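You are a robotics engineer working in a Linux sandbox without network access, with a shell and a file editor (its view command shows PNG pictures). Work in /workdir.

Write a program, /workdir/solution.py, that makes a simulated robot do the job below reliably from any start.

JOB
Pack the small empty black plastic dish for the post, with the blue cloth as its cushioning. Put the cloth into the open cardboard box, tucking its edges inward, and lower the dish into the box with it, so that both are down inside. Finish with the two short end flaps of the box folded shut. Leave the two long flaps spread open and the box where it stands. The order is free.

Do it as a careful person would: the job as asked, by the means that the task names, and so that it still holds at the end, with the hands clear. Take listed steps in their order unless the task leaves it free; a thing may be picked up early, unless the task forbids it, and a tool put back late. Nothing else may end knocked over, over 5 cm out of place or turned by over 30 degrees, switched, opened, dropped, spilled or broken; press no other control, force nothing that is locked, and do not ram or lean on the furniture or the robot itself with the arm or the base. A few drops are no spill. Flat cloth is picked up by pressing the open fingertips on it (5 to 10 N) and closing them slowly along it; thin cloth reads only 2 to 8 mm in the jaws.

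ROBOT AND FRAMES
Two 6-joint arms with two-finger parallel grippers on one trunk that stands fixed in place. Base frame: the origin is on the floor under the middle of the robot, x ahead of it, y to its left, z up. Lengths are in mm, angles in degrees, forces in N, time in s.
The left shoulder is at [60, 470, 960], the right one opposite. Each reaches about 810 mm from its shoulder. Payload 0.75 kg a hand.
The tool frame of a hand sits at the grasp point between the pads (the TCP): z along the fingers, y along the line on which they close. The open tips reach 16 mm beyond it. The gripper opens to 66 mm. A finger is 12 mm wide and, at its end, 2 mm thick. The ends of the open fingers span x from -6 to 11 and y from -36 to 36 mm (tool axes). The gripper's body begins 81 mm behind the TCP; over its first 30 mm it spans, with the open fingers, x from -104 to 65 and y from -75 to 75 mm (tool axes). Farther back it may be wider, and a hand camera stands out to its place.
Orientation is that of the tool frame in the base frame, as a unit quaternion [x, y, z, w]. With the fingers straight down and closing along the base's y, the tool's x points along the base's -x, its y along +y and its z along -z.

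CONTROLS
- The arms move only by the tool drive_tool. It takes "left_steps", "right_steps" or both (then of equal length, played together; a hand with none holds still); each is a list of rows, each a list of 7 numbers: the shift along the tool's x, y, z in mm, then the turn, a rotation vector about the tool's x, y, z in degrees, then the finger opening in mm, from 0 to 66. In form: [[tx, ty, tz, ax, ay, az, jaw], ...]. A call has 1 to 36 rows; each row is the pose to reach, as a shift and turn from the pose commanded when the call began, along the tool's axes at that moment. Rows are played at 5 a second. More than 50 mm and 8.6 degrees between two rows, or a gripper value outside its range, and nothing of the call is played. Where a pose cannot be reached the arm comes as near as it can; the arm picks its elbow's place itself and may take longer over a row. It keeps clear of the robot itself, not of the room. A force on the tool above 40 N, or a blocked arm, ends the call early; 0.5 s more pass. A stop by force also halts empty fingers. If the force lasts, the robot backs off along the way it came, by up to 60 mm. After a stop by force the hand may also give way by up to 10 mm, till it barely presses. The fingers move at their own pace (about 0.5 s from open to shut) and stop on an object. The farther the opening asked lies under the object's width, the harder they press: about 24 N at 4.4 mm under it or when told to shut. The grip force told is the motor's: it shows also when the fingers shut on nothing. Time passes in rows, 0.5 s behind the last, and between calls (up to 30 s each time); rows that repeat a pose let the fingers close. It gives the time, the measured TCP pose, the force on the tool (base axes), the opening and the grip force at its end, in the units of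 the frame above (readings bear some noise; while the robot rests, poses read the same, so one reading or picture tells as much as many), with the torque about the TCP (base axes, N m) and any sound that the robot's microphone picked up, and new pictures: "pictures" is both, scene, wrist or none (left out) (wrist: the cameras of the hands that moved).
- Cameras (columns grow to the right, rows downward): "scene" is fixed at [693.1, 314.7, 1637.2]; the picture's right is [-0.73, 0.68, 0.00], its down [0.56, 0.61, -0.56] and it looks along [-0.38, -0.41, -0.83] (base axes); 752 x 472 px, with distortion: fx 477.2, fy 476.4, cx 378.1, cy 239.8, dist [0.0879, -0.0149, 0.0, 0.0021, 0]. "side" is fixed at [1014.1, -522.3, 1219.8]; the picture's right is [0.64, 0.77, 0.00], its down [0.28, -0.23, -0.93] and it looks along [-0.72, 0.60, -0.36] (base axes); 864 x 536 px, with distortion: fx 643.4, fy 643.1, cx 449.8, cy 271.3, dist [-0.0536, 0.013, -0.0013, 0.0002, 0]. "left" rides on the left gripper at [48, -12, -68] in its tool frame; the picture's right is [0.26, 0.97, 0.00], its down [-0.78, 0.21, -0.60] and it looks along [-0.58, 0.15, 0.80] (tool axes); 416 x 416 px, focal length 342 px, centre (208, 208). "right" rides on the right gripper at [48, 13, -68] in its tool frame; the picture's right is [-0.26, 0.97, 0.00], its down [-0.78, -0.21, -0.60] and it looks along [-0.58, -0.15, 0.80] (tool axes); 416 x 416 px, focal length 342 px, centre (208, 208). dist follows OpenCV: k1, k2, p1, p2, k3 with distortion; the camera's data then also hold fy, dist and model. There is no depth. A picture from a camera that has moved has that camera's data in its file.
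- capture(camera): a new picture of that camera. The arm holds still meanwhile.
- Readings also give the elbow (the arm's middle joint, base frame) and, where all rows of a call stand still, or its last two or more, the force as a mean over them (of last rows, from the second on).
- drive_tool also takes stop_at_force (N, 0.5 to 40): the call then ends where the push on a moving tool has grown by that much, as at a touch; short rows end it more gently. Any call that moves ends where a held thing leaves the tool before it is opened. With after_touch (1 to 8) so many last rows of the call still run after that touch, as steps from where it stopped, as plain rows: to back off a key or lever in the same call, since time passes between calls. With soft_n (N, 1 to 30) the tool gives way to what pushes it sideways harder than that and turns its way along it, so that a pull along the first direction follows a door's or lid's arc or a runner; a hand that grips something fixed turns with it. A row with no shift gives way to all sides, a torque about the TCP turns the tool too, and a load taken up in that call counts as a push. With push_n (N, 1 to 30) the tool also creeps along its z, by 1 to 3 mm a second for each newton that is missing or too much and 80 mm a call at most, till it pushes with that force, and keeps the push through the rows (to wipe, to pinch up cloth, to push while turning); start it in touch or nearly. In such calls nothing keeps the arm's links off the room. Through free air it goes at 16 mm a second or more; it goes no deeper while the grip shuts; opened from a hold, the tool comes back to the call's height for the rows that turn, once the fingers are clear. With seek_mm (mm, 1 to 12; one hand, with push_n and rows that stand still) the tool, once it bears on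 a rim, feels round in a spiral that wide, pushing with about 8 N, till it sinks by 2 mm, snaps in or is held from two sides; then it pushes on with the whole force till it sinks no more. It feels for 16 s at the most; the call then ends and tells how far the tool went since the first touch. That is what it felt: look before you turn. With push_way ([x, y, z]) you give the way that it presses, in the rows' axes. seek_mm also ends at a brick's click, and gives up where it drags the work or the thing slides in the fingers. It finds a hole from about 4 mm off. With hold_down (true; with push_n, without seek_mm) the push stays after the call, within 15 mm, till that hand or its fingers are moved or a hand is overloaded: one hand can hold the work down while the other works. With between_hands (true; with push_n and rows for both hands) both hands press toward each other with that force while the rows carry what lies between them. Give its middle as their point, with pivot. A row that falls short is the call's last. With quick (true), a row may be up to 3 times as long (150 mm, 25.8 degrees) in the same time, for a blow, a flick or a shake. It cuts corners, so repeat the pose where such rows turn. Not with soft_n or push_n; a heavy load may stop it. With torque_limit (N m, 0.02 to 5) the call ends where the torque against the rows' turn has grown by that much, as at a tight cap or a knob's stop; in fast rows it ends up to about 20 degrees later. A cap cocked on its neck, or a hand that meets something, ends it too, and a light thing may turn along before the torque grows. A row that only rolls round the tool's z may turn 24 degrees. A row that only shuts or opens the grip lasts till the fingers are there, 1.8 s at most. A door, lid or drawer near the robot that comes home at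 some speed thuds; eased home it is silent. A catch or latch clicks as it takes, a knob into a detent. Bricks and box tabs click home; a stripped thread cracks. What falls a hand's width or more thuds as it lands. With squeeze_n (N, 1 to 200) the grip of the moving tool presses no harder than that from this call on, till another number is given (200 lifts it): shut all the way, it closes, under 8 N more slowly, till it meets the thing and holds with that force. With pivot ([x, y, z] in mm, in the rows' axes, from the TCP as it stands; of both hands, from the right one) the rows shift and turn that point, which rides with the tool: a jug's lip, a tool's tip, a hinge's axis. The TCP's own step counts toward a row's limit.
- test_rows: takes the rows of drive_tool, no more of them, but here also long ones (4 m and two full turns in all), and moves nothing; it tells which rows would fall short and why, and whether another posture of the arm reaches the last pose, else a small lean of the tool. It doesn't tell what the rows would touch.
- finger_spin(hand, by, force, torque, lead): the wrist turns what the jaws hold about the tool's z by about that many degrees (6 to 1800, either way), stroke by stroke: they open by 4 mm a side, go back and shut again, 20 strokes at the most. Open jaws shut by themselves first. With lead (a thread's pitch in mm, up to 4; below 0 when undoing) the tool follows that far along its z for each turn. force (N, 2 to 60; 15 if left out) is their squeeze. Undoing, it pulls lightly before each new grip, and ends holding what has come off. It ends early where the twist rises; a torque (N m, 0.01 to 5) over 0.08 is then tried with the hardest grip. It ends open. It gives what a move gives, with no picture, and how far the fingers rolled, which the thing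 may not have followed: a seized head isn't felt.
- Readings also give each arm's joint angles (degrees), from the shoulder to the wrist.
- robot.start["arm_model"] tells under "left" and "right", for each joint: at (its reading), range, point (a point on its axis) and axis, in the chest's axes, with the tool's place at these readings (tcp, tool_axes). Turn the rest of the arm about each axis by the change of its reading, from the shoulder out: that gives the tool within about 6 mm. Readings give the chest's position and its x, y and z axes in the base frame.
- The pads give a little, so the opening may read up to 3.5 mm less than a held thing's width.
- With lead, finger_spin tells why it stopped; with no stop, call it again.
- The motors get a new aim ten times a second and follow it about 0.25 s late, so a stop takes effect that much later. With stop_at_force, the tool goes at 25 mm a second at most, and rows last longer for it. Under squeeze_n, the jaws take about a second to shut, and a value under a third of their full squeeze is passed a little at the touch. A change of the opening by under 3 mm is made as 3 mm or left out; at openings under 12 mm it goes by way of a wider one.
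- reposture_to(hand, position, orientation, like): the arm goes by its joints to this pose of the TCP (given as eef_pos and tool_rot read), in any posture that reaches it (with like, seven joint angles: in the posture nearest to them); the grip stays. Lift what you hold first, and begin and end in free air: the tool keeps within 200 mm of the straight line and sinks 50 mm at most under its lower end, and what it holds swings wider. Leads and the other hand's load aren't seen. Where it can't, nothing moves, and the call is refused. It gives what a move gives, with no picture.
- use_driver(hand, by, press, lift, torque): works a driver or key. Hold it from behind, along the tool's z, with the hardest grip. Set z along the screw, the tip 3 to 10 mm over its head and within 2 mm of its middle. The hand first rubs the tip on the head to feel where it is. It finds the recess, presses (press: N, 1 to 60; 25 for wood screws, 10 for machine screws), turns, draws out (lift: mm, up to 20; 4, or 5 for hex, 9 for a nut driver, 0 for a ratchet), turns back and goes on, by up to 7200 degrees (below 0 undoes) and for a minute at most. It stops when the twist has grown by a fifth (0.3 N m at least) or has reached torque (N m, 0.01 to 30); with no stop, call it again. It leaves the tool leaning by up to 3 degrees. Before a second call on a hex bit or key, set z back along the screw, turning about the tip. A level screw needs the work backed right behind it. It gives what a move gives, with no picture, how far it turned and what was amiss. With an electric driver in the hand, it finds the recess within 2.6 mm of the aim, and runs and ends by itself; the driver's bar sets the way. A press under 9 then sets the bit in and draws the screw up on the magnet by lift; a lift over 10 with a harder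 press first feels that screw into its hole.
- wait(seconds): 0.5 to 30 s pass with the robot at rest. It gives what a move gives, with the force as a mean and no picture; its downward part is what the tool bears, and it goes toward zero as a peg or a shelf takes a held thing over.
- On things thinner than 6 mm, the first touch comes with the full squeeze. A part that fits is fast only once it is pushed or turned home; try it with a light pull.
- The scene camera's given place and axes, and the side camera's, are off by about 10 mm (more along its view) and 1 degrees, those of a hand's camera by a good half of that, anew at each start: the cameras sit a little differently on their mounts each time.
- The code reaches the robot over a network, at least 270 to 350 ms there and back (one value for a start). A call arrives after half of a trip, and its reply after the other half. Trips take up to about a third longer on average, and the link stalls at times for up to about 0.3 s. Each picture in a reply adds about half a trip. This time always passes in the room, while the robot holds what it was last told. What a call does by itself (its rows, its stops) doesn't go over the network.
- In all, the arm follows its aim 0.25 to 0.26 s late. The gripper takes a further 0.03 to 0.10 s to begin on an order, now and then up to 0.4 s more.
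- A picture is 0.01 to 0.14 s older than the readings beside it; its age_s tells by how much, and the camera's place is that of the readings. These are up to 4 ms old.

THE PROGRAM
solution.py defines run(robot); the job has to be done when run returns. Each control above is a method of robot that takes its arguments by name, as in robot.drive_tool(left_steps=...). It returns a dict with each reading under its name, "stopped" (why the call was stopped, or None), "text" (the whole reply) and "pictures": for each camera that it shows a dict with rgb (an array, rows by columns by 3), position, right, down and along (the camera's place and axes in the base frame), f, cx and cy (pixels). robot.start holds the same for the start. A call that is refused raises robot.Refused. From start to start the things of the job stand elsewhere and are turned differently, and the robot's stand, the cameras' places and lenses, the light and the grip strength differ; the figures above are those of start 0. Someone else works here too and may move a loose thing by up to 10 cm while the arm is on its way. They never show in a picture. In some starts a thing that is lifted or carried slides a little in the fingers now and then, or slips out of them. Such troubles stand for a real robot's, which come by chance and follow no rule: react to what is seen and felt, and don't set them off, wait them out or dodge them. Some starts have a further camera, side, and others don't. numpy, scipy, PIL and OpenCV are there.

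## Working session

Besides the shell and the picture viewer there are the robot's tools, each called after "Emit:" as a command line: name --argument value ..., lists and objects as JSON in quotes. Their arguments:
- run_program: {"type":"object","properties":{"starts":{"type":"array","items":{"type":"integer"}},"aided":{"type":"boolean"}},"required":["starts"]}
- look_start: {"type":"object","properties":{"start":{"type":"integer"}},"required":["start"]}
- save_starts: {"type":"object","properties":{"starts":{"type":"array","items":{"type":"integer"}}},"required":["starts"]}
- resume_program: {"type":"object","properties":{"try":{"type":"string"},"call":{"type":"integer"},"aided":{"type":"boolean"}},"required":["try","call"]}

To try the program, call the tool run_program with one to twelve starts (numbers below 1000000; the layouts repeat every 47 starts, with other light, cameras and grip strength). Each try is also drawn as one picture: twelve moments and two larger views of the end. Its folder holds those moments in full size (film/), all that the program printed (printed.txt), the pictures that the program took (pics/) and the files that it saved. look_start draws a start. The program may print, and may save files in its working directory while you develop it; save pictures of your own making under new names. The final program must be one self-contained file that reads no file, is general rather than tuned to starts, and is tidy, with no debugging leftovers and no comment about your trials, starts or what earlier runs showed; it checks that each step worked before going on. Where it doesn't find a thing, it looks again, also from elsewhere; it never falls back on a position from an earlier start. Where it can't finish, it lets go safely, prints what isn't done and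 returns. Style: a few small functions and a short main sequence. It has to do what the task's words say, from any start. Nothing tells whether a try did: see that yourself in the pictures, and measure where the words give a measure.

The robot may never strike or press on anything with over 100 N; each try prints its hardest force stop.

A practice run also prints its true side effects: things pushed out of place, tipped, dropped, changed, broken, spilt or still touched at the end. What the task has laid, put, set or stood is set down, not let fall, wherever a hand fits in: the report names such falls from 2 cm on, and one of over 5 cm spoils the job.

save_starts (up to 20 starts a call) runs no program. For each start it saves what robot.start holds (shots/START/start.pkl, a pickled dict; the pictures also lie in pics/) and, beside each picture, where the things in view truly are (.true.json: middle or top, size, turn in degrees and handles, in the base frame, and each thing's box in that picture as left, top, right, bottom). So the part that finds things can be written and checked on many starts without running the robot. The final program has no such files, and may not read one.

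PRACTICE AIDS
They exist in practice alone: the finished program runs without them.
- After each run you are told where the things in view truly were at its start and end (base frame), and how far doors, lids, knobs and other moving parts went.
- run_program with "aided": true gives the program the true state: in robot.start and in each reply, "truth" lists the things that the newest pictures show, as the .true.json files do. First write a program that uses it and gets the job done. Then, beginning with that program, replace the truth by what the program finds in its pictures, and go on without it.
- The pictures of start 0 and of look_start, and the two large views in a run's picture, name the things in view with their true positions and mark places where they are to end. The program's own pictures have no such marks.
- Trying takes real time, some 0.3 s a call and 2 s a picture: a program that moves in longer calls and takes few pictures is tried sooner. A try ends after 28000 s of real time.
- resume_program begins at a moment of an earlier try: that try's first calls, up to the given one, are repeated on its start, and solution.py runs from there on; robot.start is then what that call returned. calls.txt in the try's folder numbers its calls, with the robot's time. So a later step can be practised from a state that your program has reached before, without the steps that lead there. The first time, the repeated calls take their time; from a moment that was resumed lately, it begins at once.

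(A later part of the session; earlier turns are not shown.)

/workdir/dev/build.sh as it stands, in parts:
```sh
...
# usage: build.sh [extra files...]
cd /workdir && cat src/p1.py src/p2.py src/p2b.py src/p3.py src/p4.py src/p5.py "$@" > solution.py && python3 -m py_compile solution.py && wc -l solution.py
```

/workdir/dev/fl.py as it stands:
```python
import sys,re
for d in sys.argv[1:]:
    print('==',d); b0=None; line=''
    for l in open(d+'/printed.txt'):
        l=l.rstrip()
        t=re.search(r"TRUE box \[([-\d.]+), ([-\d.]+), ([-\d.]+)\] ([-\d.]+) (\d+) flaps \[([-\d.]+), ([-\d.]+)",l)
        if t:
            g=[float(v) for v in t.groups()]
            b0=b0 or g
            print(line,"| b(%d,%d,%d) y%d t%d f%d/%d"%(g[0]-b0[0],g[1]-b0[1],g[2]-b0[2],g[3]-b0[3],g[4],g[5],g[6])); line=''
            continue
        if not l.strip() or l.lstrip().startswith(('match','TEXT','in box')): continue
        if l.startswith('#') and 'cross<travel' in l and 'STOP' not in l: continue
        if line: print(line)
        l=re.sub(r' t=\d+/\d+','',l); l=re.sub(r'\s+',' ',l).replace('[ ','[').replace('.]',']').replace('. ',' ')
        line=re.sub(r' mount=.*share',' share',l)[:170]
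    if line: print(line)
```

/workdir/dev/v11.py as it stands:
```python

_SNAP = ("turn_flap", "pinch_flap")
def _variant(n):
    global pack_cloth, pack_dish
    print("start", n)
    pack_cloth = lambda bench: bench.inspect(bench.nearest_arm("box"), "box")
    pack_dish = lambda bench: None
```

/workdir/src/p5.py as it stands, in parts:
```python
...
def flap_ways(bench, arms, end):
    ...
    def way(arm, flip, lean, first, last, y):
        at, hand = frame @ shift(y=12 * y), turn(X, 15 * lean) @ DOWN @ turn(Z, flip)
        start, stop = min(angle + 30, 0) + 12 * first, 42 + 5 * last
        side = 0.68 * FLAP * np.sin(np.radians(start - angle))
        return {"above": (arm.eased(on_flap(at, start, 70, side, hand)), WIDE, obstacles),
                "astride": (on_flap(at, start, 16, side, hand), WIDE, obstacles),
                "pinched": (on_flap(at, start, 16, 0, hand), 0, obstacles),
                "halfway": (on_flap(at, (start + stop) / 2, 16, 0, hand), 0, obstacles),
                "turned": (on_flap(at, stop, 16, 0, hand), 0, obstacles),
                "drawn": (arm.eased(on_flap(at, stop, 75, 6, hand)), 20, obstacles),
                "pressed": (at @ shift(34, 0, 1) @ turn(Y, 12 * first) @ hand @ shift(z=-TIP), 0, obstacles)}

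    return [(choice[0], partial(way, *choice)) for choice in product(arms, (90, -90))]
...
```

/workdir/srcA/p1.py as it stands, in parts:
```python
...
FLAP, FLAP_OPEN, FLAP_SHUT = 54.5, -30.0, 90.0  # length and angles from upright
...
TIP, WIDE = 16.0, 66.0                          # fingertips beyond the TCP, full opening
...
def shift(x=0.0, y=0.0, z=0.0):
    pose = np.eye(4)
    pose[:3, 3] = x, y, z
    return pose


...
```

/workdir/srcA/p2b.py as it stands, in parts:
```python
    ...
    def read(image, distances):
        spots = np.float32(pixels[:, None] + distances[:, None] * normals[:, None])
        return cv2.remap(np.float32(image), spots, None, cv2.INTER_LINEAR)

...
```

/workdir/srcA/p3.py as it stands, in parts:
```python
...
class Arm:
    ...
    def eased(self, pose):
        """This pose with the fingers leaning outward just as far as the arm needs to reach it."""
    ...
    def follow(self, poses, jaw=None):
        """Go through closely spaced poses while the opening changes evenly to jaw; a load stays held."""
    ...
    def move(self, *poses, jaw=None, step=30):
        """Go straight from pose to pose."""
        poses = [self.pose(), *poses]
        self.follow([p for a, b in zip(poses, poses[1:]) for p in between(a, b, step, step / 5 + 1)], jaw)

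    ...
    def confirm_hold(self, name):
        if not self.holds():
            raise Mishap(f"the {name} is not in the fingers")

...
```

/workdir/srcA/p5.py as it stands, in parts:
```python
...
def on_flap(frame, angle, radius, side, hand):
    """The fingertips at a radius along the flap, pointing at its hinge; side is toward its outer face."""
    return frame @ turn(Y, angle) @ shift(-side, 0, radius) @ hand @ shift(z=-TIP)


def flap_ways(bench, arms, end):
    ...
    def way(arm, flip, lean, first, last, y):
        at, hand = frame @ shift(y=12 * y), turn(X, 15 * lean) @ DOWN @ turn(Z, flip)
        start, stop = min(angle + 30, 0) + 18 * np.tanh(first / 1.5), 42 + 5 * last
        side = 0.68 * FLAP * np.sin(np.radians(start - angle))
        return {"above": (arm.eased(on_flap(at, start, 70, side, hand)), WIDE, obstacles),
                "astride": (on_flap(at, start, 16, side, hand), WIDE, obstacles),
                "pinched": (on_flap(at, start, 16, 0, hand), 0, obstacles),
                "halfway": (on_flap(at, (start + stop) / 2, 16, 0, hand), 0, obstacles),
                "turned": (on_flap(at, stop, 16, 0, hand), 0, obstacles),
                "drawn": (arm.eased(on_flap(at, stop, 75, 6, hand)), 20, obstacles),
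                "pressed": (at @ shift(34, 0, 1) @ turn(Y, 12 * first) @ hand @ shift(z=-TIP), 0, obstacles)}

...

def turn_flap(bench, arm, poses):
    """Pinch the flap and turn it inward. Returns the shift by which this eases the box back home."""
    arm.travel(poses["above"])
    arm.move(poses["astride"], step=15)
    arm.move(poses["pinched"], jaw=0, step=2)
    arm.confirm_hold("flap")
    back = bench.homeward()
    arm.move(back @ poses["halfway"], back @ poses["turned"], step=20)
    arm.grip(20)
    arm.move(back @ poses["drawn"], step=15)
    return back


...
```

View /workdir/runs/033_start71/film.png

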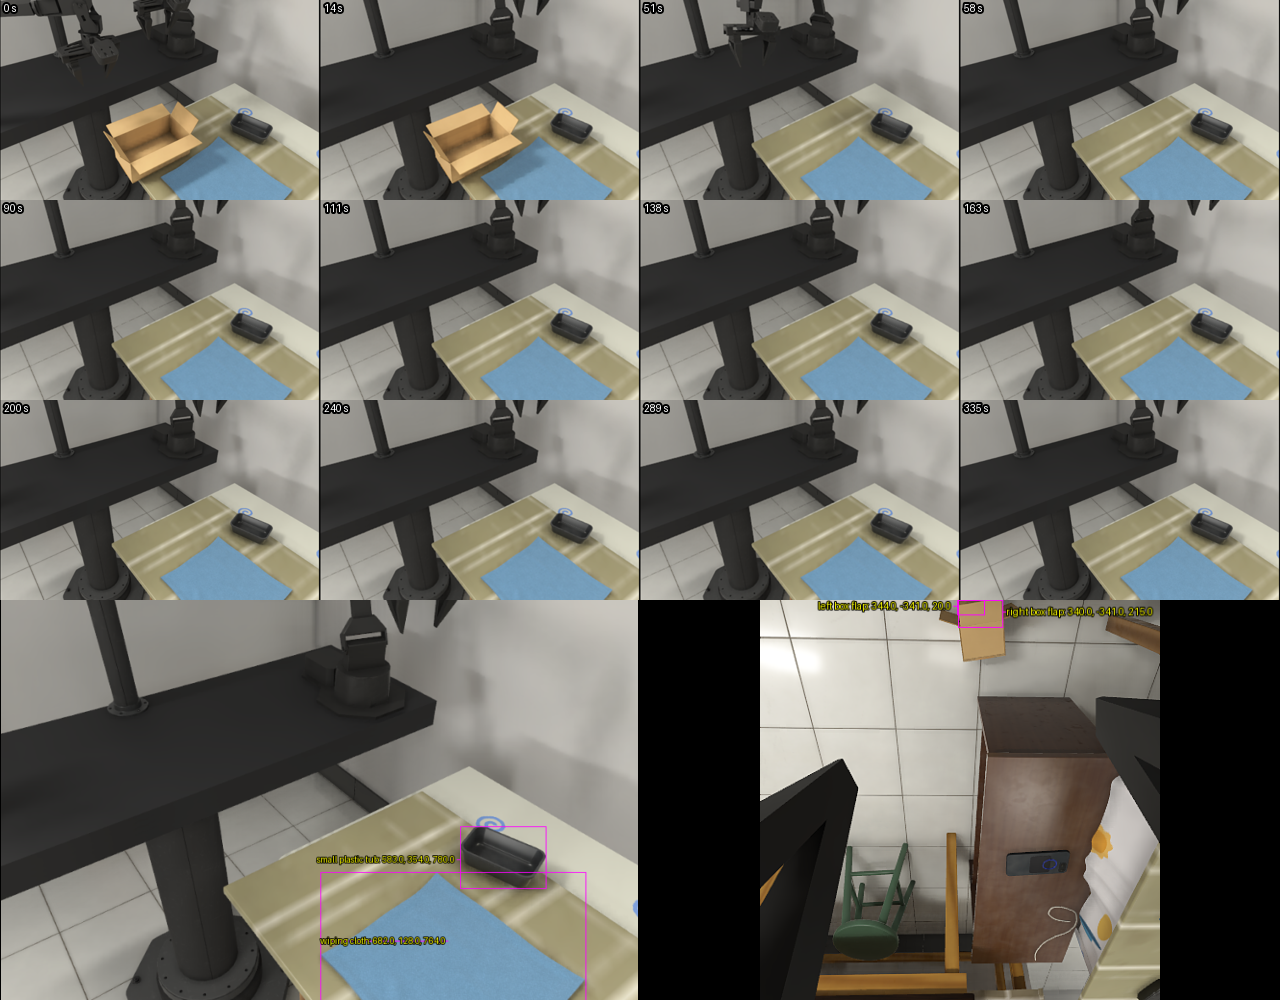

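```bash
cd /workdir; cp dev/clean_030.py solution.py; for s in 31 125 78 24 62 37 84 12 6 9; do python3 dev/fl.py runs/033_start$s | grep -v ' fit \|press<\|move<press\|grip<\|reads 90' | cut -c1-175 | head -24; done
```

```text
== runs/033_start31
start 31
 plan right {'astride': '[360 -158 878] 18', 'turned': '[379 -126 872] 40'}
 flap 0 expected -30.0 reads -28
 plan right {'astride': '[359 -156 878] 19', 'turned': '[377 -125 872] 40'}
#8 r move<turn_flap at=[359 -156 881] err=[1 -0.2 0.7] F=[1 4 7] jaw=65.9/0.0 | b(0,0,0) y0 t0 f-30/-30
#10 r move<turn_flap at=[368 -141 881] err=[2.5 1.7 1 ] F=[-9 -15 1] jaw=1.7/33.6 | b(-1,2,0) y1 t0 f-30/0
#12 r move<turn_flap at=[377 -125 875] err=[2.5 2.2 3.8] F=[-14 -22 3] jaw=1.7/32.9 | b(1,-1,5) y0 t3 f-30/38
#16 r move<turn_flap at=[392 -99 926] err=[1.3 0.1 -4.2] F=[-0 -0 -7] jaw=19.8/0.0 | b(2,0,0) y0 t0 f-30/38
 plan right {'astride': '[484 43 891] 32', 'turned': '[468 15 871] 42'}
 flap 180 expected -30.0 reads -28
 plan right {'astride': '[481 41 891] 31', 'turned': '[465 13 871] 42'}
#27 r move<turn_flap at=[481 41 894] err=[0.8 0.2 0.3] F=[-18 -23 -1] jaw=65.9/0.1 | b(3,1,0) y0 t0 f-30/90
#29 r move<turn_flap at=[468 17 877] err=[3.1 3.8 24.2] F=[15 18 7] jaw=8.0/32.5 | b(-11,-27,0) y0 t0 f-24/90
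#31 r move<turn_flap at=[465 13 874] err=[-0.3 1.2 3 ] F=[14 19 -5] jaw=0.0/24.1 | b(-35,-73,0) y1 t0 f-58/90
#35 r move<turn_flap at=[448 -17 922] err=[1.3 0.1 2.6] F=[13 16 -4] jaw=19.9/0.1 | b(-40,-85,0) y1 t0 f-66/90
 flap 180 expected 90.0 reads -78
Trouble: a short flap is not shut
 plan right {'astride': '[346 -210 879] 0', 'turned': '[339 -224 871] 41'}
 plan left {'astride': '[429 -24 853] 57', 'turned': '[406 -64 873] 43'}
 flap 180 expected -78 reads -78
 plan left {'astride': '[413 -3 853] 56', 'turned': '[392 -45 873] 42'}
#53 l move<turn_flap at=[413 -3 852] err=[1.3 0.9 0.1] F=[-8 12 6] jaw=65.9/0.0 | b(-46,-97,0) y1 t0 f-80/90
#55 l move<turn_flap at=[408 -14 866] err=[3.5 -0.9 10.5] F=[-1 4 -5] jaw=1.9/32.9 | b(-44,-95,0) y1 t0 f-48/90
== runs/033_start125
start None
 plan right {'astride': '[360 -158 878] 19', 'turned': '[379 -126 872] 40'}
 flap 0 expected -30.0 reads -28
 plan right {'astride': '[360 -157 878] 18', 'turned': '[378 -126 872] 40'}
#8 r move<turn_flap at=[360 -157 879] err=[0.1 -0.5 -0.3] F=[1 3 6] jaw=66.0/0.0 | b(0,0,0) y0 t0 f-30/-30
#10 r move<turn_flap at=[369 -142 879] err=[2.9 0.7 0.4] F=[-10 -14 0] jaw=2.1/19.5 | b(0,0,0) y0 t0 f-30/0
#12 r move<turn_flap at=[378 -126 873] err=[2.1 2.2 3.4] F=[-14 -21 5] jaw=2.1/19.6 | b(0,0,2) y0 t1 f-30/37
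#16 r move<turn_flap at=[393 -100 924] err=[1 -0.1 -5.3] F=[-1 -0 -6] jaw=20.0/0.1 | b(0,0,0) y0 t0 f-30/37
 plan right {'astride': '[480 45 891] 32', 'turned': '[464 17 871] 42'}
 flap 180 expected -30.0 reads -28
 plan right {'astride': '[478 44 891] 31', 'turned': '[463 16 871] 42'}
#27 r move<turn_flap at=[478 44 895] err=[1.3 0 0.5] F=[-18 -22 -1] jaw=66.0/0.1 | b(2,2,0) y1 t0 f-30/90
#29 r move<turn_flap at=[465 21 878] err=[3.1 5.2 20.9] F=[16 20 5] jaw=7.6/19.7 | b(-15,-29,0) y1 t0 f-33/90
#31 r move<turn_flap at=[463 16 874] err=[1.2 2 6.2] F=[14 17 -3] jaw=0.0/16.0 | b(-35,-62,0) y0 t0 f-57/90
#35 r move<turn_flap at=[446 -14 922] err=[1 1.7 2.7] F=[12 15 -4] jaw=20.0/0.0 | b(-42,-76,0) y0 t0 f-66/90
 flap 180 expected 90.0 reads 92
Packed.
== runs/033_start78
start None
 plan right {'astride': '[361 -156 878] 20', 'turned': '[379 -124 872] 40'}
 flap 0 expected -30.0 reads -28
 plan right {'astride': '[360 -156 878] 20', 'turned': '[378 -125 872] 40'}
#8 r move<turn_flap at=[360 -156 879] err=[-0.3 0.4 1.1] F=[1 4 6] jaw=66.1/0.0 | b(0,0,0) y0 t0 f-30/-30
#10 r move<turn_flap at=[369 -141 879] err=[1.6 0.5 0.8] F=[-9 -14 1] jaw=1.9/33.0 | b(-3,1,0) y1 t0 f-30/0
#12 r move<turn_flap at=[378 -125 873] err=[3 1.4 3.5] F=[-14 -23 4] jaw=1.9/33.5 | b(1,0,3) y0 t2 f-30/37
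#16 r move<turn_flap at=[392 -99 924] err=[1.8 0 -4.6] F=[-0 -1 -7] jaw=19.8/0.0 | b(1,1,0) y0 t0 f-30/37
 plan right {'astride': '[479 45 891] 32', 'turned': '[463 16 871] 42'}
 flap 180 expected -30.0 reads -28
 plan right {'astride': '[480 43 890] 30', 'turned': '[464 14 871] 42'}
#27 r move<turn_flap at=[480 43 890] err=[0.8 1 -1.1] F=[-19 -23 -1] jaw=66.1/0.3 | b(2,1,0) y0 t0 f-30/90
#29 r move<turn_flap at=[467 19 874] err=[3.7 5.7 17.4] F=[-5 -5 -1] jaw=4.9/0.1 STOP stopped in row 15 (right hand): the held thing left the tool; the commanded pose is  | b(
Trouble: stopped in row 15 (right hand): the held thing left the tool; the commanded pose is now the measured one
#32 r move<release at=[457 8 985] err=[0.5 0 15 ] F=[0 -1 -9] jaw=29.6/0.1
 plan left {'astride': '[390 -101 863] 32', 'turned': '[378 -122 870] 45'}
 plan left {'astride': '[483 85 878] 24', 'turned': '[467 51 871] 45'}
 flap 180 expected -28 reads 36
 plan left {'astride': '[465 40 877] 26', 'turned': '[466 43 871] 45'}
Packed.
== runs/033_start24
start 24
 plan left {'astride': '[460 -81 890] 36', 'turned': '[462 -49 870] 45'}
 flap 0 expected -30.0 reads -28
 plan left {'astride': '[457 -86 889] 37', 'turned': '[459 -54 870] 46'}
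#8 l move<turn_flap at=[457 -86 889] err=[1.1 0.6 -0 ] F=[-15 24 0] jaw=66.0/0.2 | b(0,0,0) y0 t0 f-30/-30
#10 l move<turn_flap at=[459 -58 873] err=[1.2 -5.9 19.9] F=[15 -22 3] jaw=1.8/29.8 | b(0,-19,1) y0 t1 f33/-30
#12 l move<turn_flap at=[459 -54 870] err=[-0.1 -5.2 15.3] F=[14 -20 -1] jaw=1.8/30.2 | b(-1,-19,3) y0 t3 f45/-30
#16 l move<turn_flap at=[461 -19 918] err=[1.7 -1.7 4.1] F=[14 -16 -5] jaw=20.0/0.1 | b(-1,-16,0) y0 t0 f45/-30
 flap 0 expected 90.0 reads 58
 plan left {'astride': '[468 126 877] 30', 'turned': '[466 89 870] 47'}
 flap 180 expected -30.0 reads -28
 plan left {'astride': '[470 126 877] 31', 'turned': '[468 90 870] 48'}
#27 l move<turn_flap at=[470 126 880] err=[0.6 0.4 -0.8] F=[2 -3 6] jaw=64.0/0.1 | b(-1,-24,0) y0 t0 f56/-30
#29 l move<turn_flap at=[469 108 880] err=[2.4 -0.9 0.9] F=[-11 15 2] jaw=2.0/30.4 | b(-1,-23,0) y-1 t0 f56/0
#31 l move<turn_flap at=[468 104 873] err=[1.5 -3.9 4.3] F=[-12 21 5] jaw=2.0/30.0 | b(-3,-11,7) y-1 t4 f56/41
#35 l move<turn_flap at=[466 71 923] err=[-0 -1.4 -1.2] F=[-1 3 -8] jaw=20.0/0.2 | b(-3,-11,0) y-1 t0 f56/41
Trouble: a short flap is not shut
 plan left {'astride': '[460 -53 866] 34', 'turned': '[459 -64 870] 46'}
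 flap 0 expected 58 reads 60
 plan left {'astride': '[458 -51 866] 34', 'turned': '[457 -63 870] 46'}
 plan left {'astride': '[468 84 877] 28', 'turned': '[469 102 870] 47'}
Packed.
== runs/033_start62
start None
 plan right {'astride': '[366 -190 879] 11', 'turned': '[385 -157 872] 40'}
 flap 0 expected -30.0 reads -28
 plan right {'astride': '[366 -190 879] 10', 'turned': '[385 -158 872] 40'}
#8 r move<turn_flap at=[366 -190 880] err=[-0.3 0.5 -0.6] F=[1 3 6] jaw=66.0/0.0 | b(0,0,0) y0 t0 f-30/-30
#10 r move<turn_flap at=[374 -175 880] err=[0.5 1.2 -0.7] F=[-10 -13 0] jaw=1.8/32.7 | b(0,4,0) y0 t0 f-30/-1
#12 r move<turn_flap at=[385 -158 873] err=[1.9 2.9 5 ] F=[-14 -18 8] jaw=1.8/32.8 | b(0,5,2) y0 t1 f-30/38
#16 r move<turn_flap at=[401 -130 922] err=[0.9 -0 -6.7] F=[0 -1 -7] jaw=19.8/0.0 | b(1,6,0) y0 t0 f-30/38
 plan right {'astride': '[490 17 890] 27', 'turned': '[473 -12 871] 41'}
 flap 180 expected -30.0 reads -28
 plan right {'astride': '[492 15 890] 28', 'turned': '[476 -13 871] 41'}
#27 r move<turn_flap at=[492 15 891] err=[-0 -0 -0.5] F=[-17 -21 -0] jaw=66.0/0.2 | b(1,6,0) y0 t0 f-30/90
#29 r move<turn_flap at=[479 -8 877] err=[1.2 1.9 1.5] F=[-11 -12 -3] jaw=3.8/0.4 STOP stopped in row 15 (right hand): the held thing left the tool; the commanded pose is | b(
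Trouble: stopped in row 15 (right hand): the held thing left the tool; the commanded pose is now the measured one
#32 r move<release at=[467 -20 974] err=[0.5 0.4 17.9] F=[-1 -1 -9] jaw=29.7/0.1
 plan right {'astride': '[401 -136 878] 16', 'turned': '[392 -152 872] 40'}
 plan right {'astride': '[495 21 890] 30', 'turned': '[478 -7 871] 42'}
 flap 180 expected -28 reads 32
 plan right {'astride': '[484 -5 874] 23', 'turned': '[482 -8 871] 42'}
#39 r move<turn_flap at=[484 -5 877] err=[1 -1.4 1.8] F=[-16 -20 0] jaw=65.9/0.0 | b(5,15,0) y-1 t0 f31/90
#41 r move<turn_flap at=[487 -1 879] err=[2.3 0.8 1.1] F=[-18 -23 -0] jaw=1.8/32.8 | b(7,19,1) y-2 t0 f23/90
#43 r move<turn_flap at=[477 -13 873] err=[1.1 0.8 2.1] F=[15 16 -3] jaw=1.8/33.1 | b(3,13,2) y-2 t1 f41/90
#47 r move<turn_flap at=[458 -43 921] err=[1.1 1.5 4.3] F=[12 15 -4] jaw=19.8/0.2 | b(3,13,0) y-2 t0 f41/90
== runs/033_start37
start 37
 plan left {'astride': '[479 105 879] 25', 'turned': '[467 69 870] 46'}
 flap 0 expected -30.0 reads -28
 plan left {'astride': '[479 117 878] 23', 'turned': '[468 82 871] 44'}
#9 l move<turn_flap at=[479 117 879] err=[1.2 0.7 0.9] F=[4 -2 6] jaw=65.9/0.0 | b(0,0,0) y0 t0 f-30/-30
#11 l move<turn_flap at=[474 100 879] err=[3.5 -1.7 1.2] F=[-12 12 -0] jaw=1.7/33.1 | b(-4,1,0) y-2 t0 f-30/0
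#13 l move<turn_flap at=[468 79 872] err=[1.8 -3.5 -0.6] F=[-15 24 0] jaw=1.7/32.5 | b(-4,-4,0) y-3 t0 f-30/37
#17 l move<turn_flap at=[458 48 922] err=[2.4 -4.4 1.1] F=[0 2 -8] jaw=19.8/0.0 | b(-4,-4,0) y-3 t0 f-30/37
 plan left {'astride': '[402 -111 887] 34', 'turned': '[413 -79 871] 45'}
 flap 180 expected -30.0 reads -28
 plan left {'astride': '[400 -108 888] 34', 'turned': '[411 -77 871] 44'}
#28 l move<turn_flap at=[400 -108 892] err=[1.6 2.4 3.1] F=[-12 20 -0] jaw=65.9/0.2 | b(-4,-4,0) y-2 t0 f-30/90
#30 l move<turn_flap at=[409 -83 879] err=[0.9 2.7 8.3] F=[15 -22 0] jaw=1.7/33.7 | b(-1,-4,1) y-3 t1 f25/90
#32 l move<turn_flap at=[411 -77 875] err=[1.5 2.7 10.2] F=[15 -17 1] jaw=1.7/33.0 | b(-3,-3,1) y-2 t1 f37/90
#36 l move<turn_flap at=[421 -47 925] err=[0.5 1.6 7.8] F=[14 -16 -3] jaw=19.8/0.1 | b(-3,-4,0) y-2 t0 f37/90
Packed.
== runs/033_start84
start None
 plan left {'astride': '[481 105 878] 24', 'turned': '[468 69 871] 45'}
 flap 0 expected -30.0 reads -28
 plan left {'astride': '[481 115 878] 24', 'turned': '[470 80 871] 45'}
#9 l move<turn_flap at=[481 115 879] err=[-0.1 0.7 -1.3] F=[3 -2 5] jaw=66.0/0.1 | b(0,0,0) y0 t0 f-30/-30
#11 l move<turn_flap at=[476 98 879] err=[1.5 0.6 0.8] F=[-12 14 0] jaw=1.8/33.1 | b(-3,1,0) y-2 t0 f-30/0
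#13 l move<turn_flap at=[470 79 873] err=[-0.1 -1.6 -1 ] F=[-13 22 1] jaw=1.8/33.0 | b(-3,-3,0) y-3 t0 f-30/38
#17 l move<turn_flap at=[460 48 922] err=[-0.6 -2.6 0.6] F=[-1 4 -7] jaw=19.8/0.2 | b(-3,-3,0) y-3 t0 f-30/38
 plan left {'astride': '[399 -108 888] 34', 'turned': '[410 -76 871] 44'}
 flap 180 expected -30.0 reads -28
 plan left {'astride': '[395 -105 887] 34', 'turned': '[406 -74 871] 44'}
#28 l move<turn_flap at=[395 -105 892] err=[0.6 -2.3 3.8] F=[-12 21 1] jaw=65.8/0.0 | b(-3,-2,0) y-3 t0 f-30/90
#30 l move<turn_flap at=[404 -80 880] err=[0.2 -0.5 6.1] F=[15 -23 -0] jaw=1.8/33.0 | b(-2,-5,1) y-4 t1 f23/90
#32 l move<turn_flap at=[406 -74 876] err=[0.9 -0 8.2] F=[14 -18 0] jaw=1.8/32.8 | b(-3,-4,1) y-3 t1 f36/90
#36 l move<turn_flap at=[417 -44 926] err=[2.6 -0.6 5.8] F=[12 -13 -4] jaw=19.8/0.0 | b(-3,-4,0) y-3 t0 f36/90
Packed.
== runs/033_start12
start 12
 plan left {'astride': '[440 -42 887] 22', 'turned': '[431 -7 871] 41'}
 flap 0 expected -30.0 reads -28
 plan left {'astride': '[440 -47 887] 24', 'turned': '[432 -13 871] 41'}
#8 l move<turn_flap at=[440 -47 889] err=[1.2 1 -0.6] F=[-17 23 -1] jaw=66.0/0.0 | b(0,0,0) y0 t0 f-30/-30
#10 l move<turn_flap at=[434 -21 878] err=[-0.2 -1.4 3.4] F=[16 -22 1] jaw=1.8/33.3 | b(2,-5,1) y-1 t1 f22/-30
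#12 l move<turn_flap at=[432 -13 873] err=[0.5 -1.1 4.8] F=[14 -16 -1] jaw=1.8/32.7 | b(0,-9,0) y-2 t0 f40/-30
#16 l move<turn_flap at=[424 19 922] err=[1.4 -2.2 3.8] F=[12 -14 -4] jaw=19.8/0.0 | b(0,-9,0) y-2 t0 f40/-30
 plan left {'astride': '[391 179 879] 10', 'turned': '[399 140 871] 41'}
 flap 180 expected -30.0 reads -28
 plan left {'astride': '[390 178 879] 10', 'turned': '[398 141 871] 41'}
#27 l move<turn_flap at=[390 178 882] err=[0 0.4 -0.6] F=[3 -3 6] jaw=64.0/0.1 | b(1,-8,0) y-2 t0 f90/-30
#29 l move<turn_flap at=[394 161 882] err=[1.6 -1.1 0.2] F=[-11 13 0] jaw=1.8/32.8 | b(-1,-12,0) y-3 t0 f90/-1
#31 l move<turn_flap at=[398 141 875] err=[0.7 -0.5 -2.1] F=[-15 23 0] jaw=1.8/33.5 | b(-1,-11,1) y-4 t1 f90/38
#35 l move<turn_flap at=[405 108 923] err=[0.8 0 -4.2] F=[2 -2 -6] jaw=19.8/0.0 | b(-1,-11,0) y-4 t0 f90/38
Packed.
== runs/033_start6
start 6
 plan right {'astride': '[306 -99 878] 15', 'turned': '[342 -84 871] 42'}
 flap 0 expected -30.0 reads -28
 plan right {'astride': '[304 -102 879] 12', 'turned': '[338 -88 871] 41'}
#8 r move<turn_flap at=[304 -102 877] err=[0.8 1.5 -0.1] F=[2 2 7] jaw=66.0/0.1 | b(0,0,0) y0 t0 f-30/-30
#10 r move<turn_flap at=[320 -95 877] err=[1.7 4.6 1.3] F=[-11 -11 1] jaw=1.8/25.7 | b(-1,-1,0) y0 t0 f-30/0
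#12 r move<turn_flap at=[338 -88 870] err=[2.4 4.2 -0.5] F=[-19 -17 2] jaw=1.8/26.0 | b(-1,1,1) y1 t0 f-30/38
#16 r move<turn_flap at=[369 -75 919] err=[1.4 2.5 -4.2] F=[0 1 -7] jaw=20.0/0.1 | b(-1,1,0) y1 t0 f-30/38
 plan left {'astride': '[518 10 882] 28', 'turned': '[483 -6 870] 46'}
 flap 180 expected -30.0 reads -28
 plan left {'astride': '[525 2 884] 30', 'turned': '[492 -12 870] 46'}
#28 l move<turn_flap at=[525 2 886] err=[1.3 -0.2 0.3] F=[2 -2 6] jaw=66.0/0.0 | b(-1,2,0) y1 t0 f-30/90
#30 l move<turn_flap at=[502 -8 879] err=[4.1 1.4 7.8] F=[19 -21 -0] jaw=1.8/26.4 | b(10,6,0) y1 t0 f17/90
#32 l move<turn_flap at=[492 -12 873] err=[1.3 -0.6 4.7] F=[-1 4 7] jaw=1.8/26.1 | b(14,6,0) y2 t0 f40/90
#36 l move<turn_flap at=[461 -25 922] err=[3 -1.4 5.5] F=[1 -1 -8] jaw=20.0/0.0 | b(14,6,0) y2 t0 f41/90
Packed.
== runs/033_start9
start 9
 plan right {'astride': '[279 -99 879] 4', 'turned': '[317 -87 871] 41'}
 flap 0 expected -30.0 reads -28
 plan right {'astride': '[277 -102 879] 2', 'turned': '[314 -91 871] 41'}
#8 r move<turn_flap at=[277 -102 877] err=[0.4 0.4 -0.5] F=[4 3 6] jaw=66.0/0.0 | b(0,0,0) y0 t0 f-30/-30
#10 r move<turn_flap at=[294 -97 877] err=[0.7 1.4 0.4] F=[-11 -14 -0] jaw=1.6/32.9 | b(-2,-3,0) y-1 t0 f0/-30
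#12 r move<turn_flap at=[314 -91 869] err=[0.5 1.2 -1.3] F=[-19 -19 2] jaw=1.6/32.6 | b(-2,-1,0) y0 t0 f41/-30
#16 r move<turn_flap at=[347 -80 917] err=[0.5 -0.7 -5 ] F=[-6 -5 -8] jaw=20.0/0.0 | b(-1,-1,0) y0 t0 f41/-30
 plan right {'astride': '[507 -31 886] 21', 'turned': '[472 -42 871] 42'}
 flap 180 expected -30.0 reads -28
 plan right {'astride': '[507 -34 886] 21', 'turned': '[472 -44 871] 42'}
#27 r move<turn_flap at=[507 -34 889] err=[-0 0 -0.3] F=[-20 -19 -1] jaw=64.0/0.0 | b(0,1,0) y0 t0 f90/-30
#29 r move<turn_flap at=[482 -41 880] err=[0.5 0.2 1.9] F=[20 19 0] jaw=1.6/32.9 | b(0,2,0) y0 t0 f90/18
#31 r move<turn_flap at=[472 -44 874] err=[1.8 -0.4 2.9] F=[13 16 0] jaw=1.6/33.0 | b(6,0,0) y-1 t0 f90/40
#35 r move<turn_flap at=[439 -55 922] err=[1.9 1 3.6] F=[10 14 -4] jaw=20.0/0.1 | b(6,0,0) y-1 t0 f90/40
Packed.
```

```bash
cd /workdir; rm -rf srcA; python3 - <<'EOF'
p='src/p5.py'; s=open(p).read()
old=s[s.index("        start, stop = min(angle + 30, 0) + 12 * first"):s.index('                "drawn": (arm.eased')]
new='''        start, stop = min(angle + 30, 0) + 12 * first, 42 + 5 * last
        skew = np.radians(start - angle)
        side, rise = 0.62 * FLAP * np.sin(skew), FLAP * max(0.87 - np.cos(skew), 0)
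        radius = max(16, 8 + rise)
        return {"above": (arm.eased(on_flap(at, start, 70 - rise, side, hand)), WIDE, obstacles),
                "astride": (on_flap(at, start, radius - rise, side, hand), WIDE, obstacles),
                "pinched": (on_flap(at, start, radius, 0, hand), 0, obstacles),
                "halfway": (on_flap(at, (start + stop) / 2, radius, 0, hand), 0, obstacles),
                "turned": (on_flap(at, stop, radius, 0, hand), 0, obstacles),
'''
s=s.replace(old,new)
s=s.replace('''def turn_flap(bench, arm, poses):''','''def pinch_flap(arm, astride, pinched):
    """Shut the fingers, drawing back as the flap's edge rises: it would jam if it had to slide along the pad."""
    offset, across = (inv(astride) @ pinched)[:3, 3], np.linspace(0, 1, 17)[1:]
    back = np.interp(across, (0.2, 0.55), (0, 1))
    arm.follow([astride @ shift(*offset * shares) for shares in zip(back, across, back)], jaw=0)
    arm.confirm_hold("flap")


def turn_flap(bench, arm, poses):''')
s=s.replace('''    arm.move(poses["pinched"], jaw=0, step=2)
    arm.confirm_hold("flap")
    back = bench''','''    pinch_flap(arm, poses["astride"], poses["pinched"])
    back = bench''')
open(p,'w').write(s)
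EOF
diff src_bak_030/p5.py src/p5.py; python3 dev/t43.py src | awk '{ for(i=1;i<=NF;i++) if ($i=="||") {NF=i-1; break}; print }' | grep -E 'st +(1[5-9]|[23][0-9])'; dev/build.sh dev/key.py dev/v11.py dev/debug.py
```

```text
211,216c211,218
<         side = 0.68 * FLAP * np.sin(np.radians(start - angle))
<         return {"above": (arm.eased(on_flap(at, start, 70, side, hand)), WIDE, obstacles),
<                 "astride": (on_flap(at, start, 16, side, hand), WIDE, obstacles),
<                 "pinched": (on_flap(at, start, 16, 0, hand), 0, obstacles),
<                 "halfway": (on_flap(at, (start + stop) / 2, 16, 0, hand), 0, obstacles),
<                 "turned": (on_flap(at, stop, 16, 0, hand), 0, obstacles),
---
>         skew = np.radians(start - angle)
>         side, rise = 0.62 * FLAP * np.sin(skew), FLAP * max(0.87 - np.cos(skew), 0)
>         radius = max(16, 8 + rise)
>         return {"above": (arm.eased(on_flap(at, start, 70 - rise, side, hand)), WIDE, obstacles),
>                 "astride": (on_flap(at, start, radius - rise, side, hand), WIDE, obstacles),
>                 "pinched": (on_flap(at, start, radius, 0, hand), 0, obstacles),
>                 "halfway": (on_flap(at, (start + stop) / 2, radius, 0, hand), 0, obstacles),
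>                 "turned": (on_flap(at, stop, radius, 0, hand), 0, obstacles),
229a232,239
> def pinch_flap(arm, astride, pinched):
>     """Shut the fingers, drawing back as the flap's edge rises: it would jam if it had to slide along the pad."""
>     offset, across = (inv(astride) @ pinched)[:3, 3], np.linspace(0, 1, 17)[1:]
>     back = np.interp(across, (0.2, 0.55), (0, 1))
>     arm.follow([astride @ shift(*offset * shares) for shares in zip(back, across, back)], jaw=0)
>     arm.confirm_hold("flap")
> 
> 
234,235c244
<     arm.move(poses["pinched"], jaw=0, step=2)
<     arm.confirm_hold("flap")
---
>     pinch_flap(arm, poses["astride"], poses["pinched"])
0 180 r d595 c 1.8 lean 1 st 16 sp 40 span 569 room 9 str 0
9 180 r d612 c 2.1 lean -9 st 16 sp 40 span 569 room 9 str 0
12 0 l d627 c 3.7 lean -11 st 20 sp 38 span 573 room 7 str 0
15 0 r d631 c 3.4 lean 0 st 25 sp 40 span 570 room 8 str 0
20 0 r d596 c 2.0 lean -8 st 16 sp 39 span 569 room 9 str 0
24 0 l d682 c 7.0 lean -20 st 28 sp 40 span 572 room 7 str 0
37 0 l d682 c 6.4 lean -27 st 20 sp 38 span 575 room 7 str 0
1179 solution.py
```

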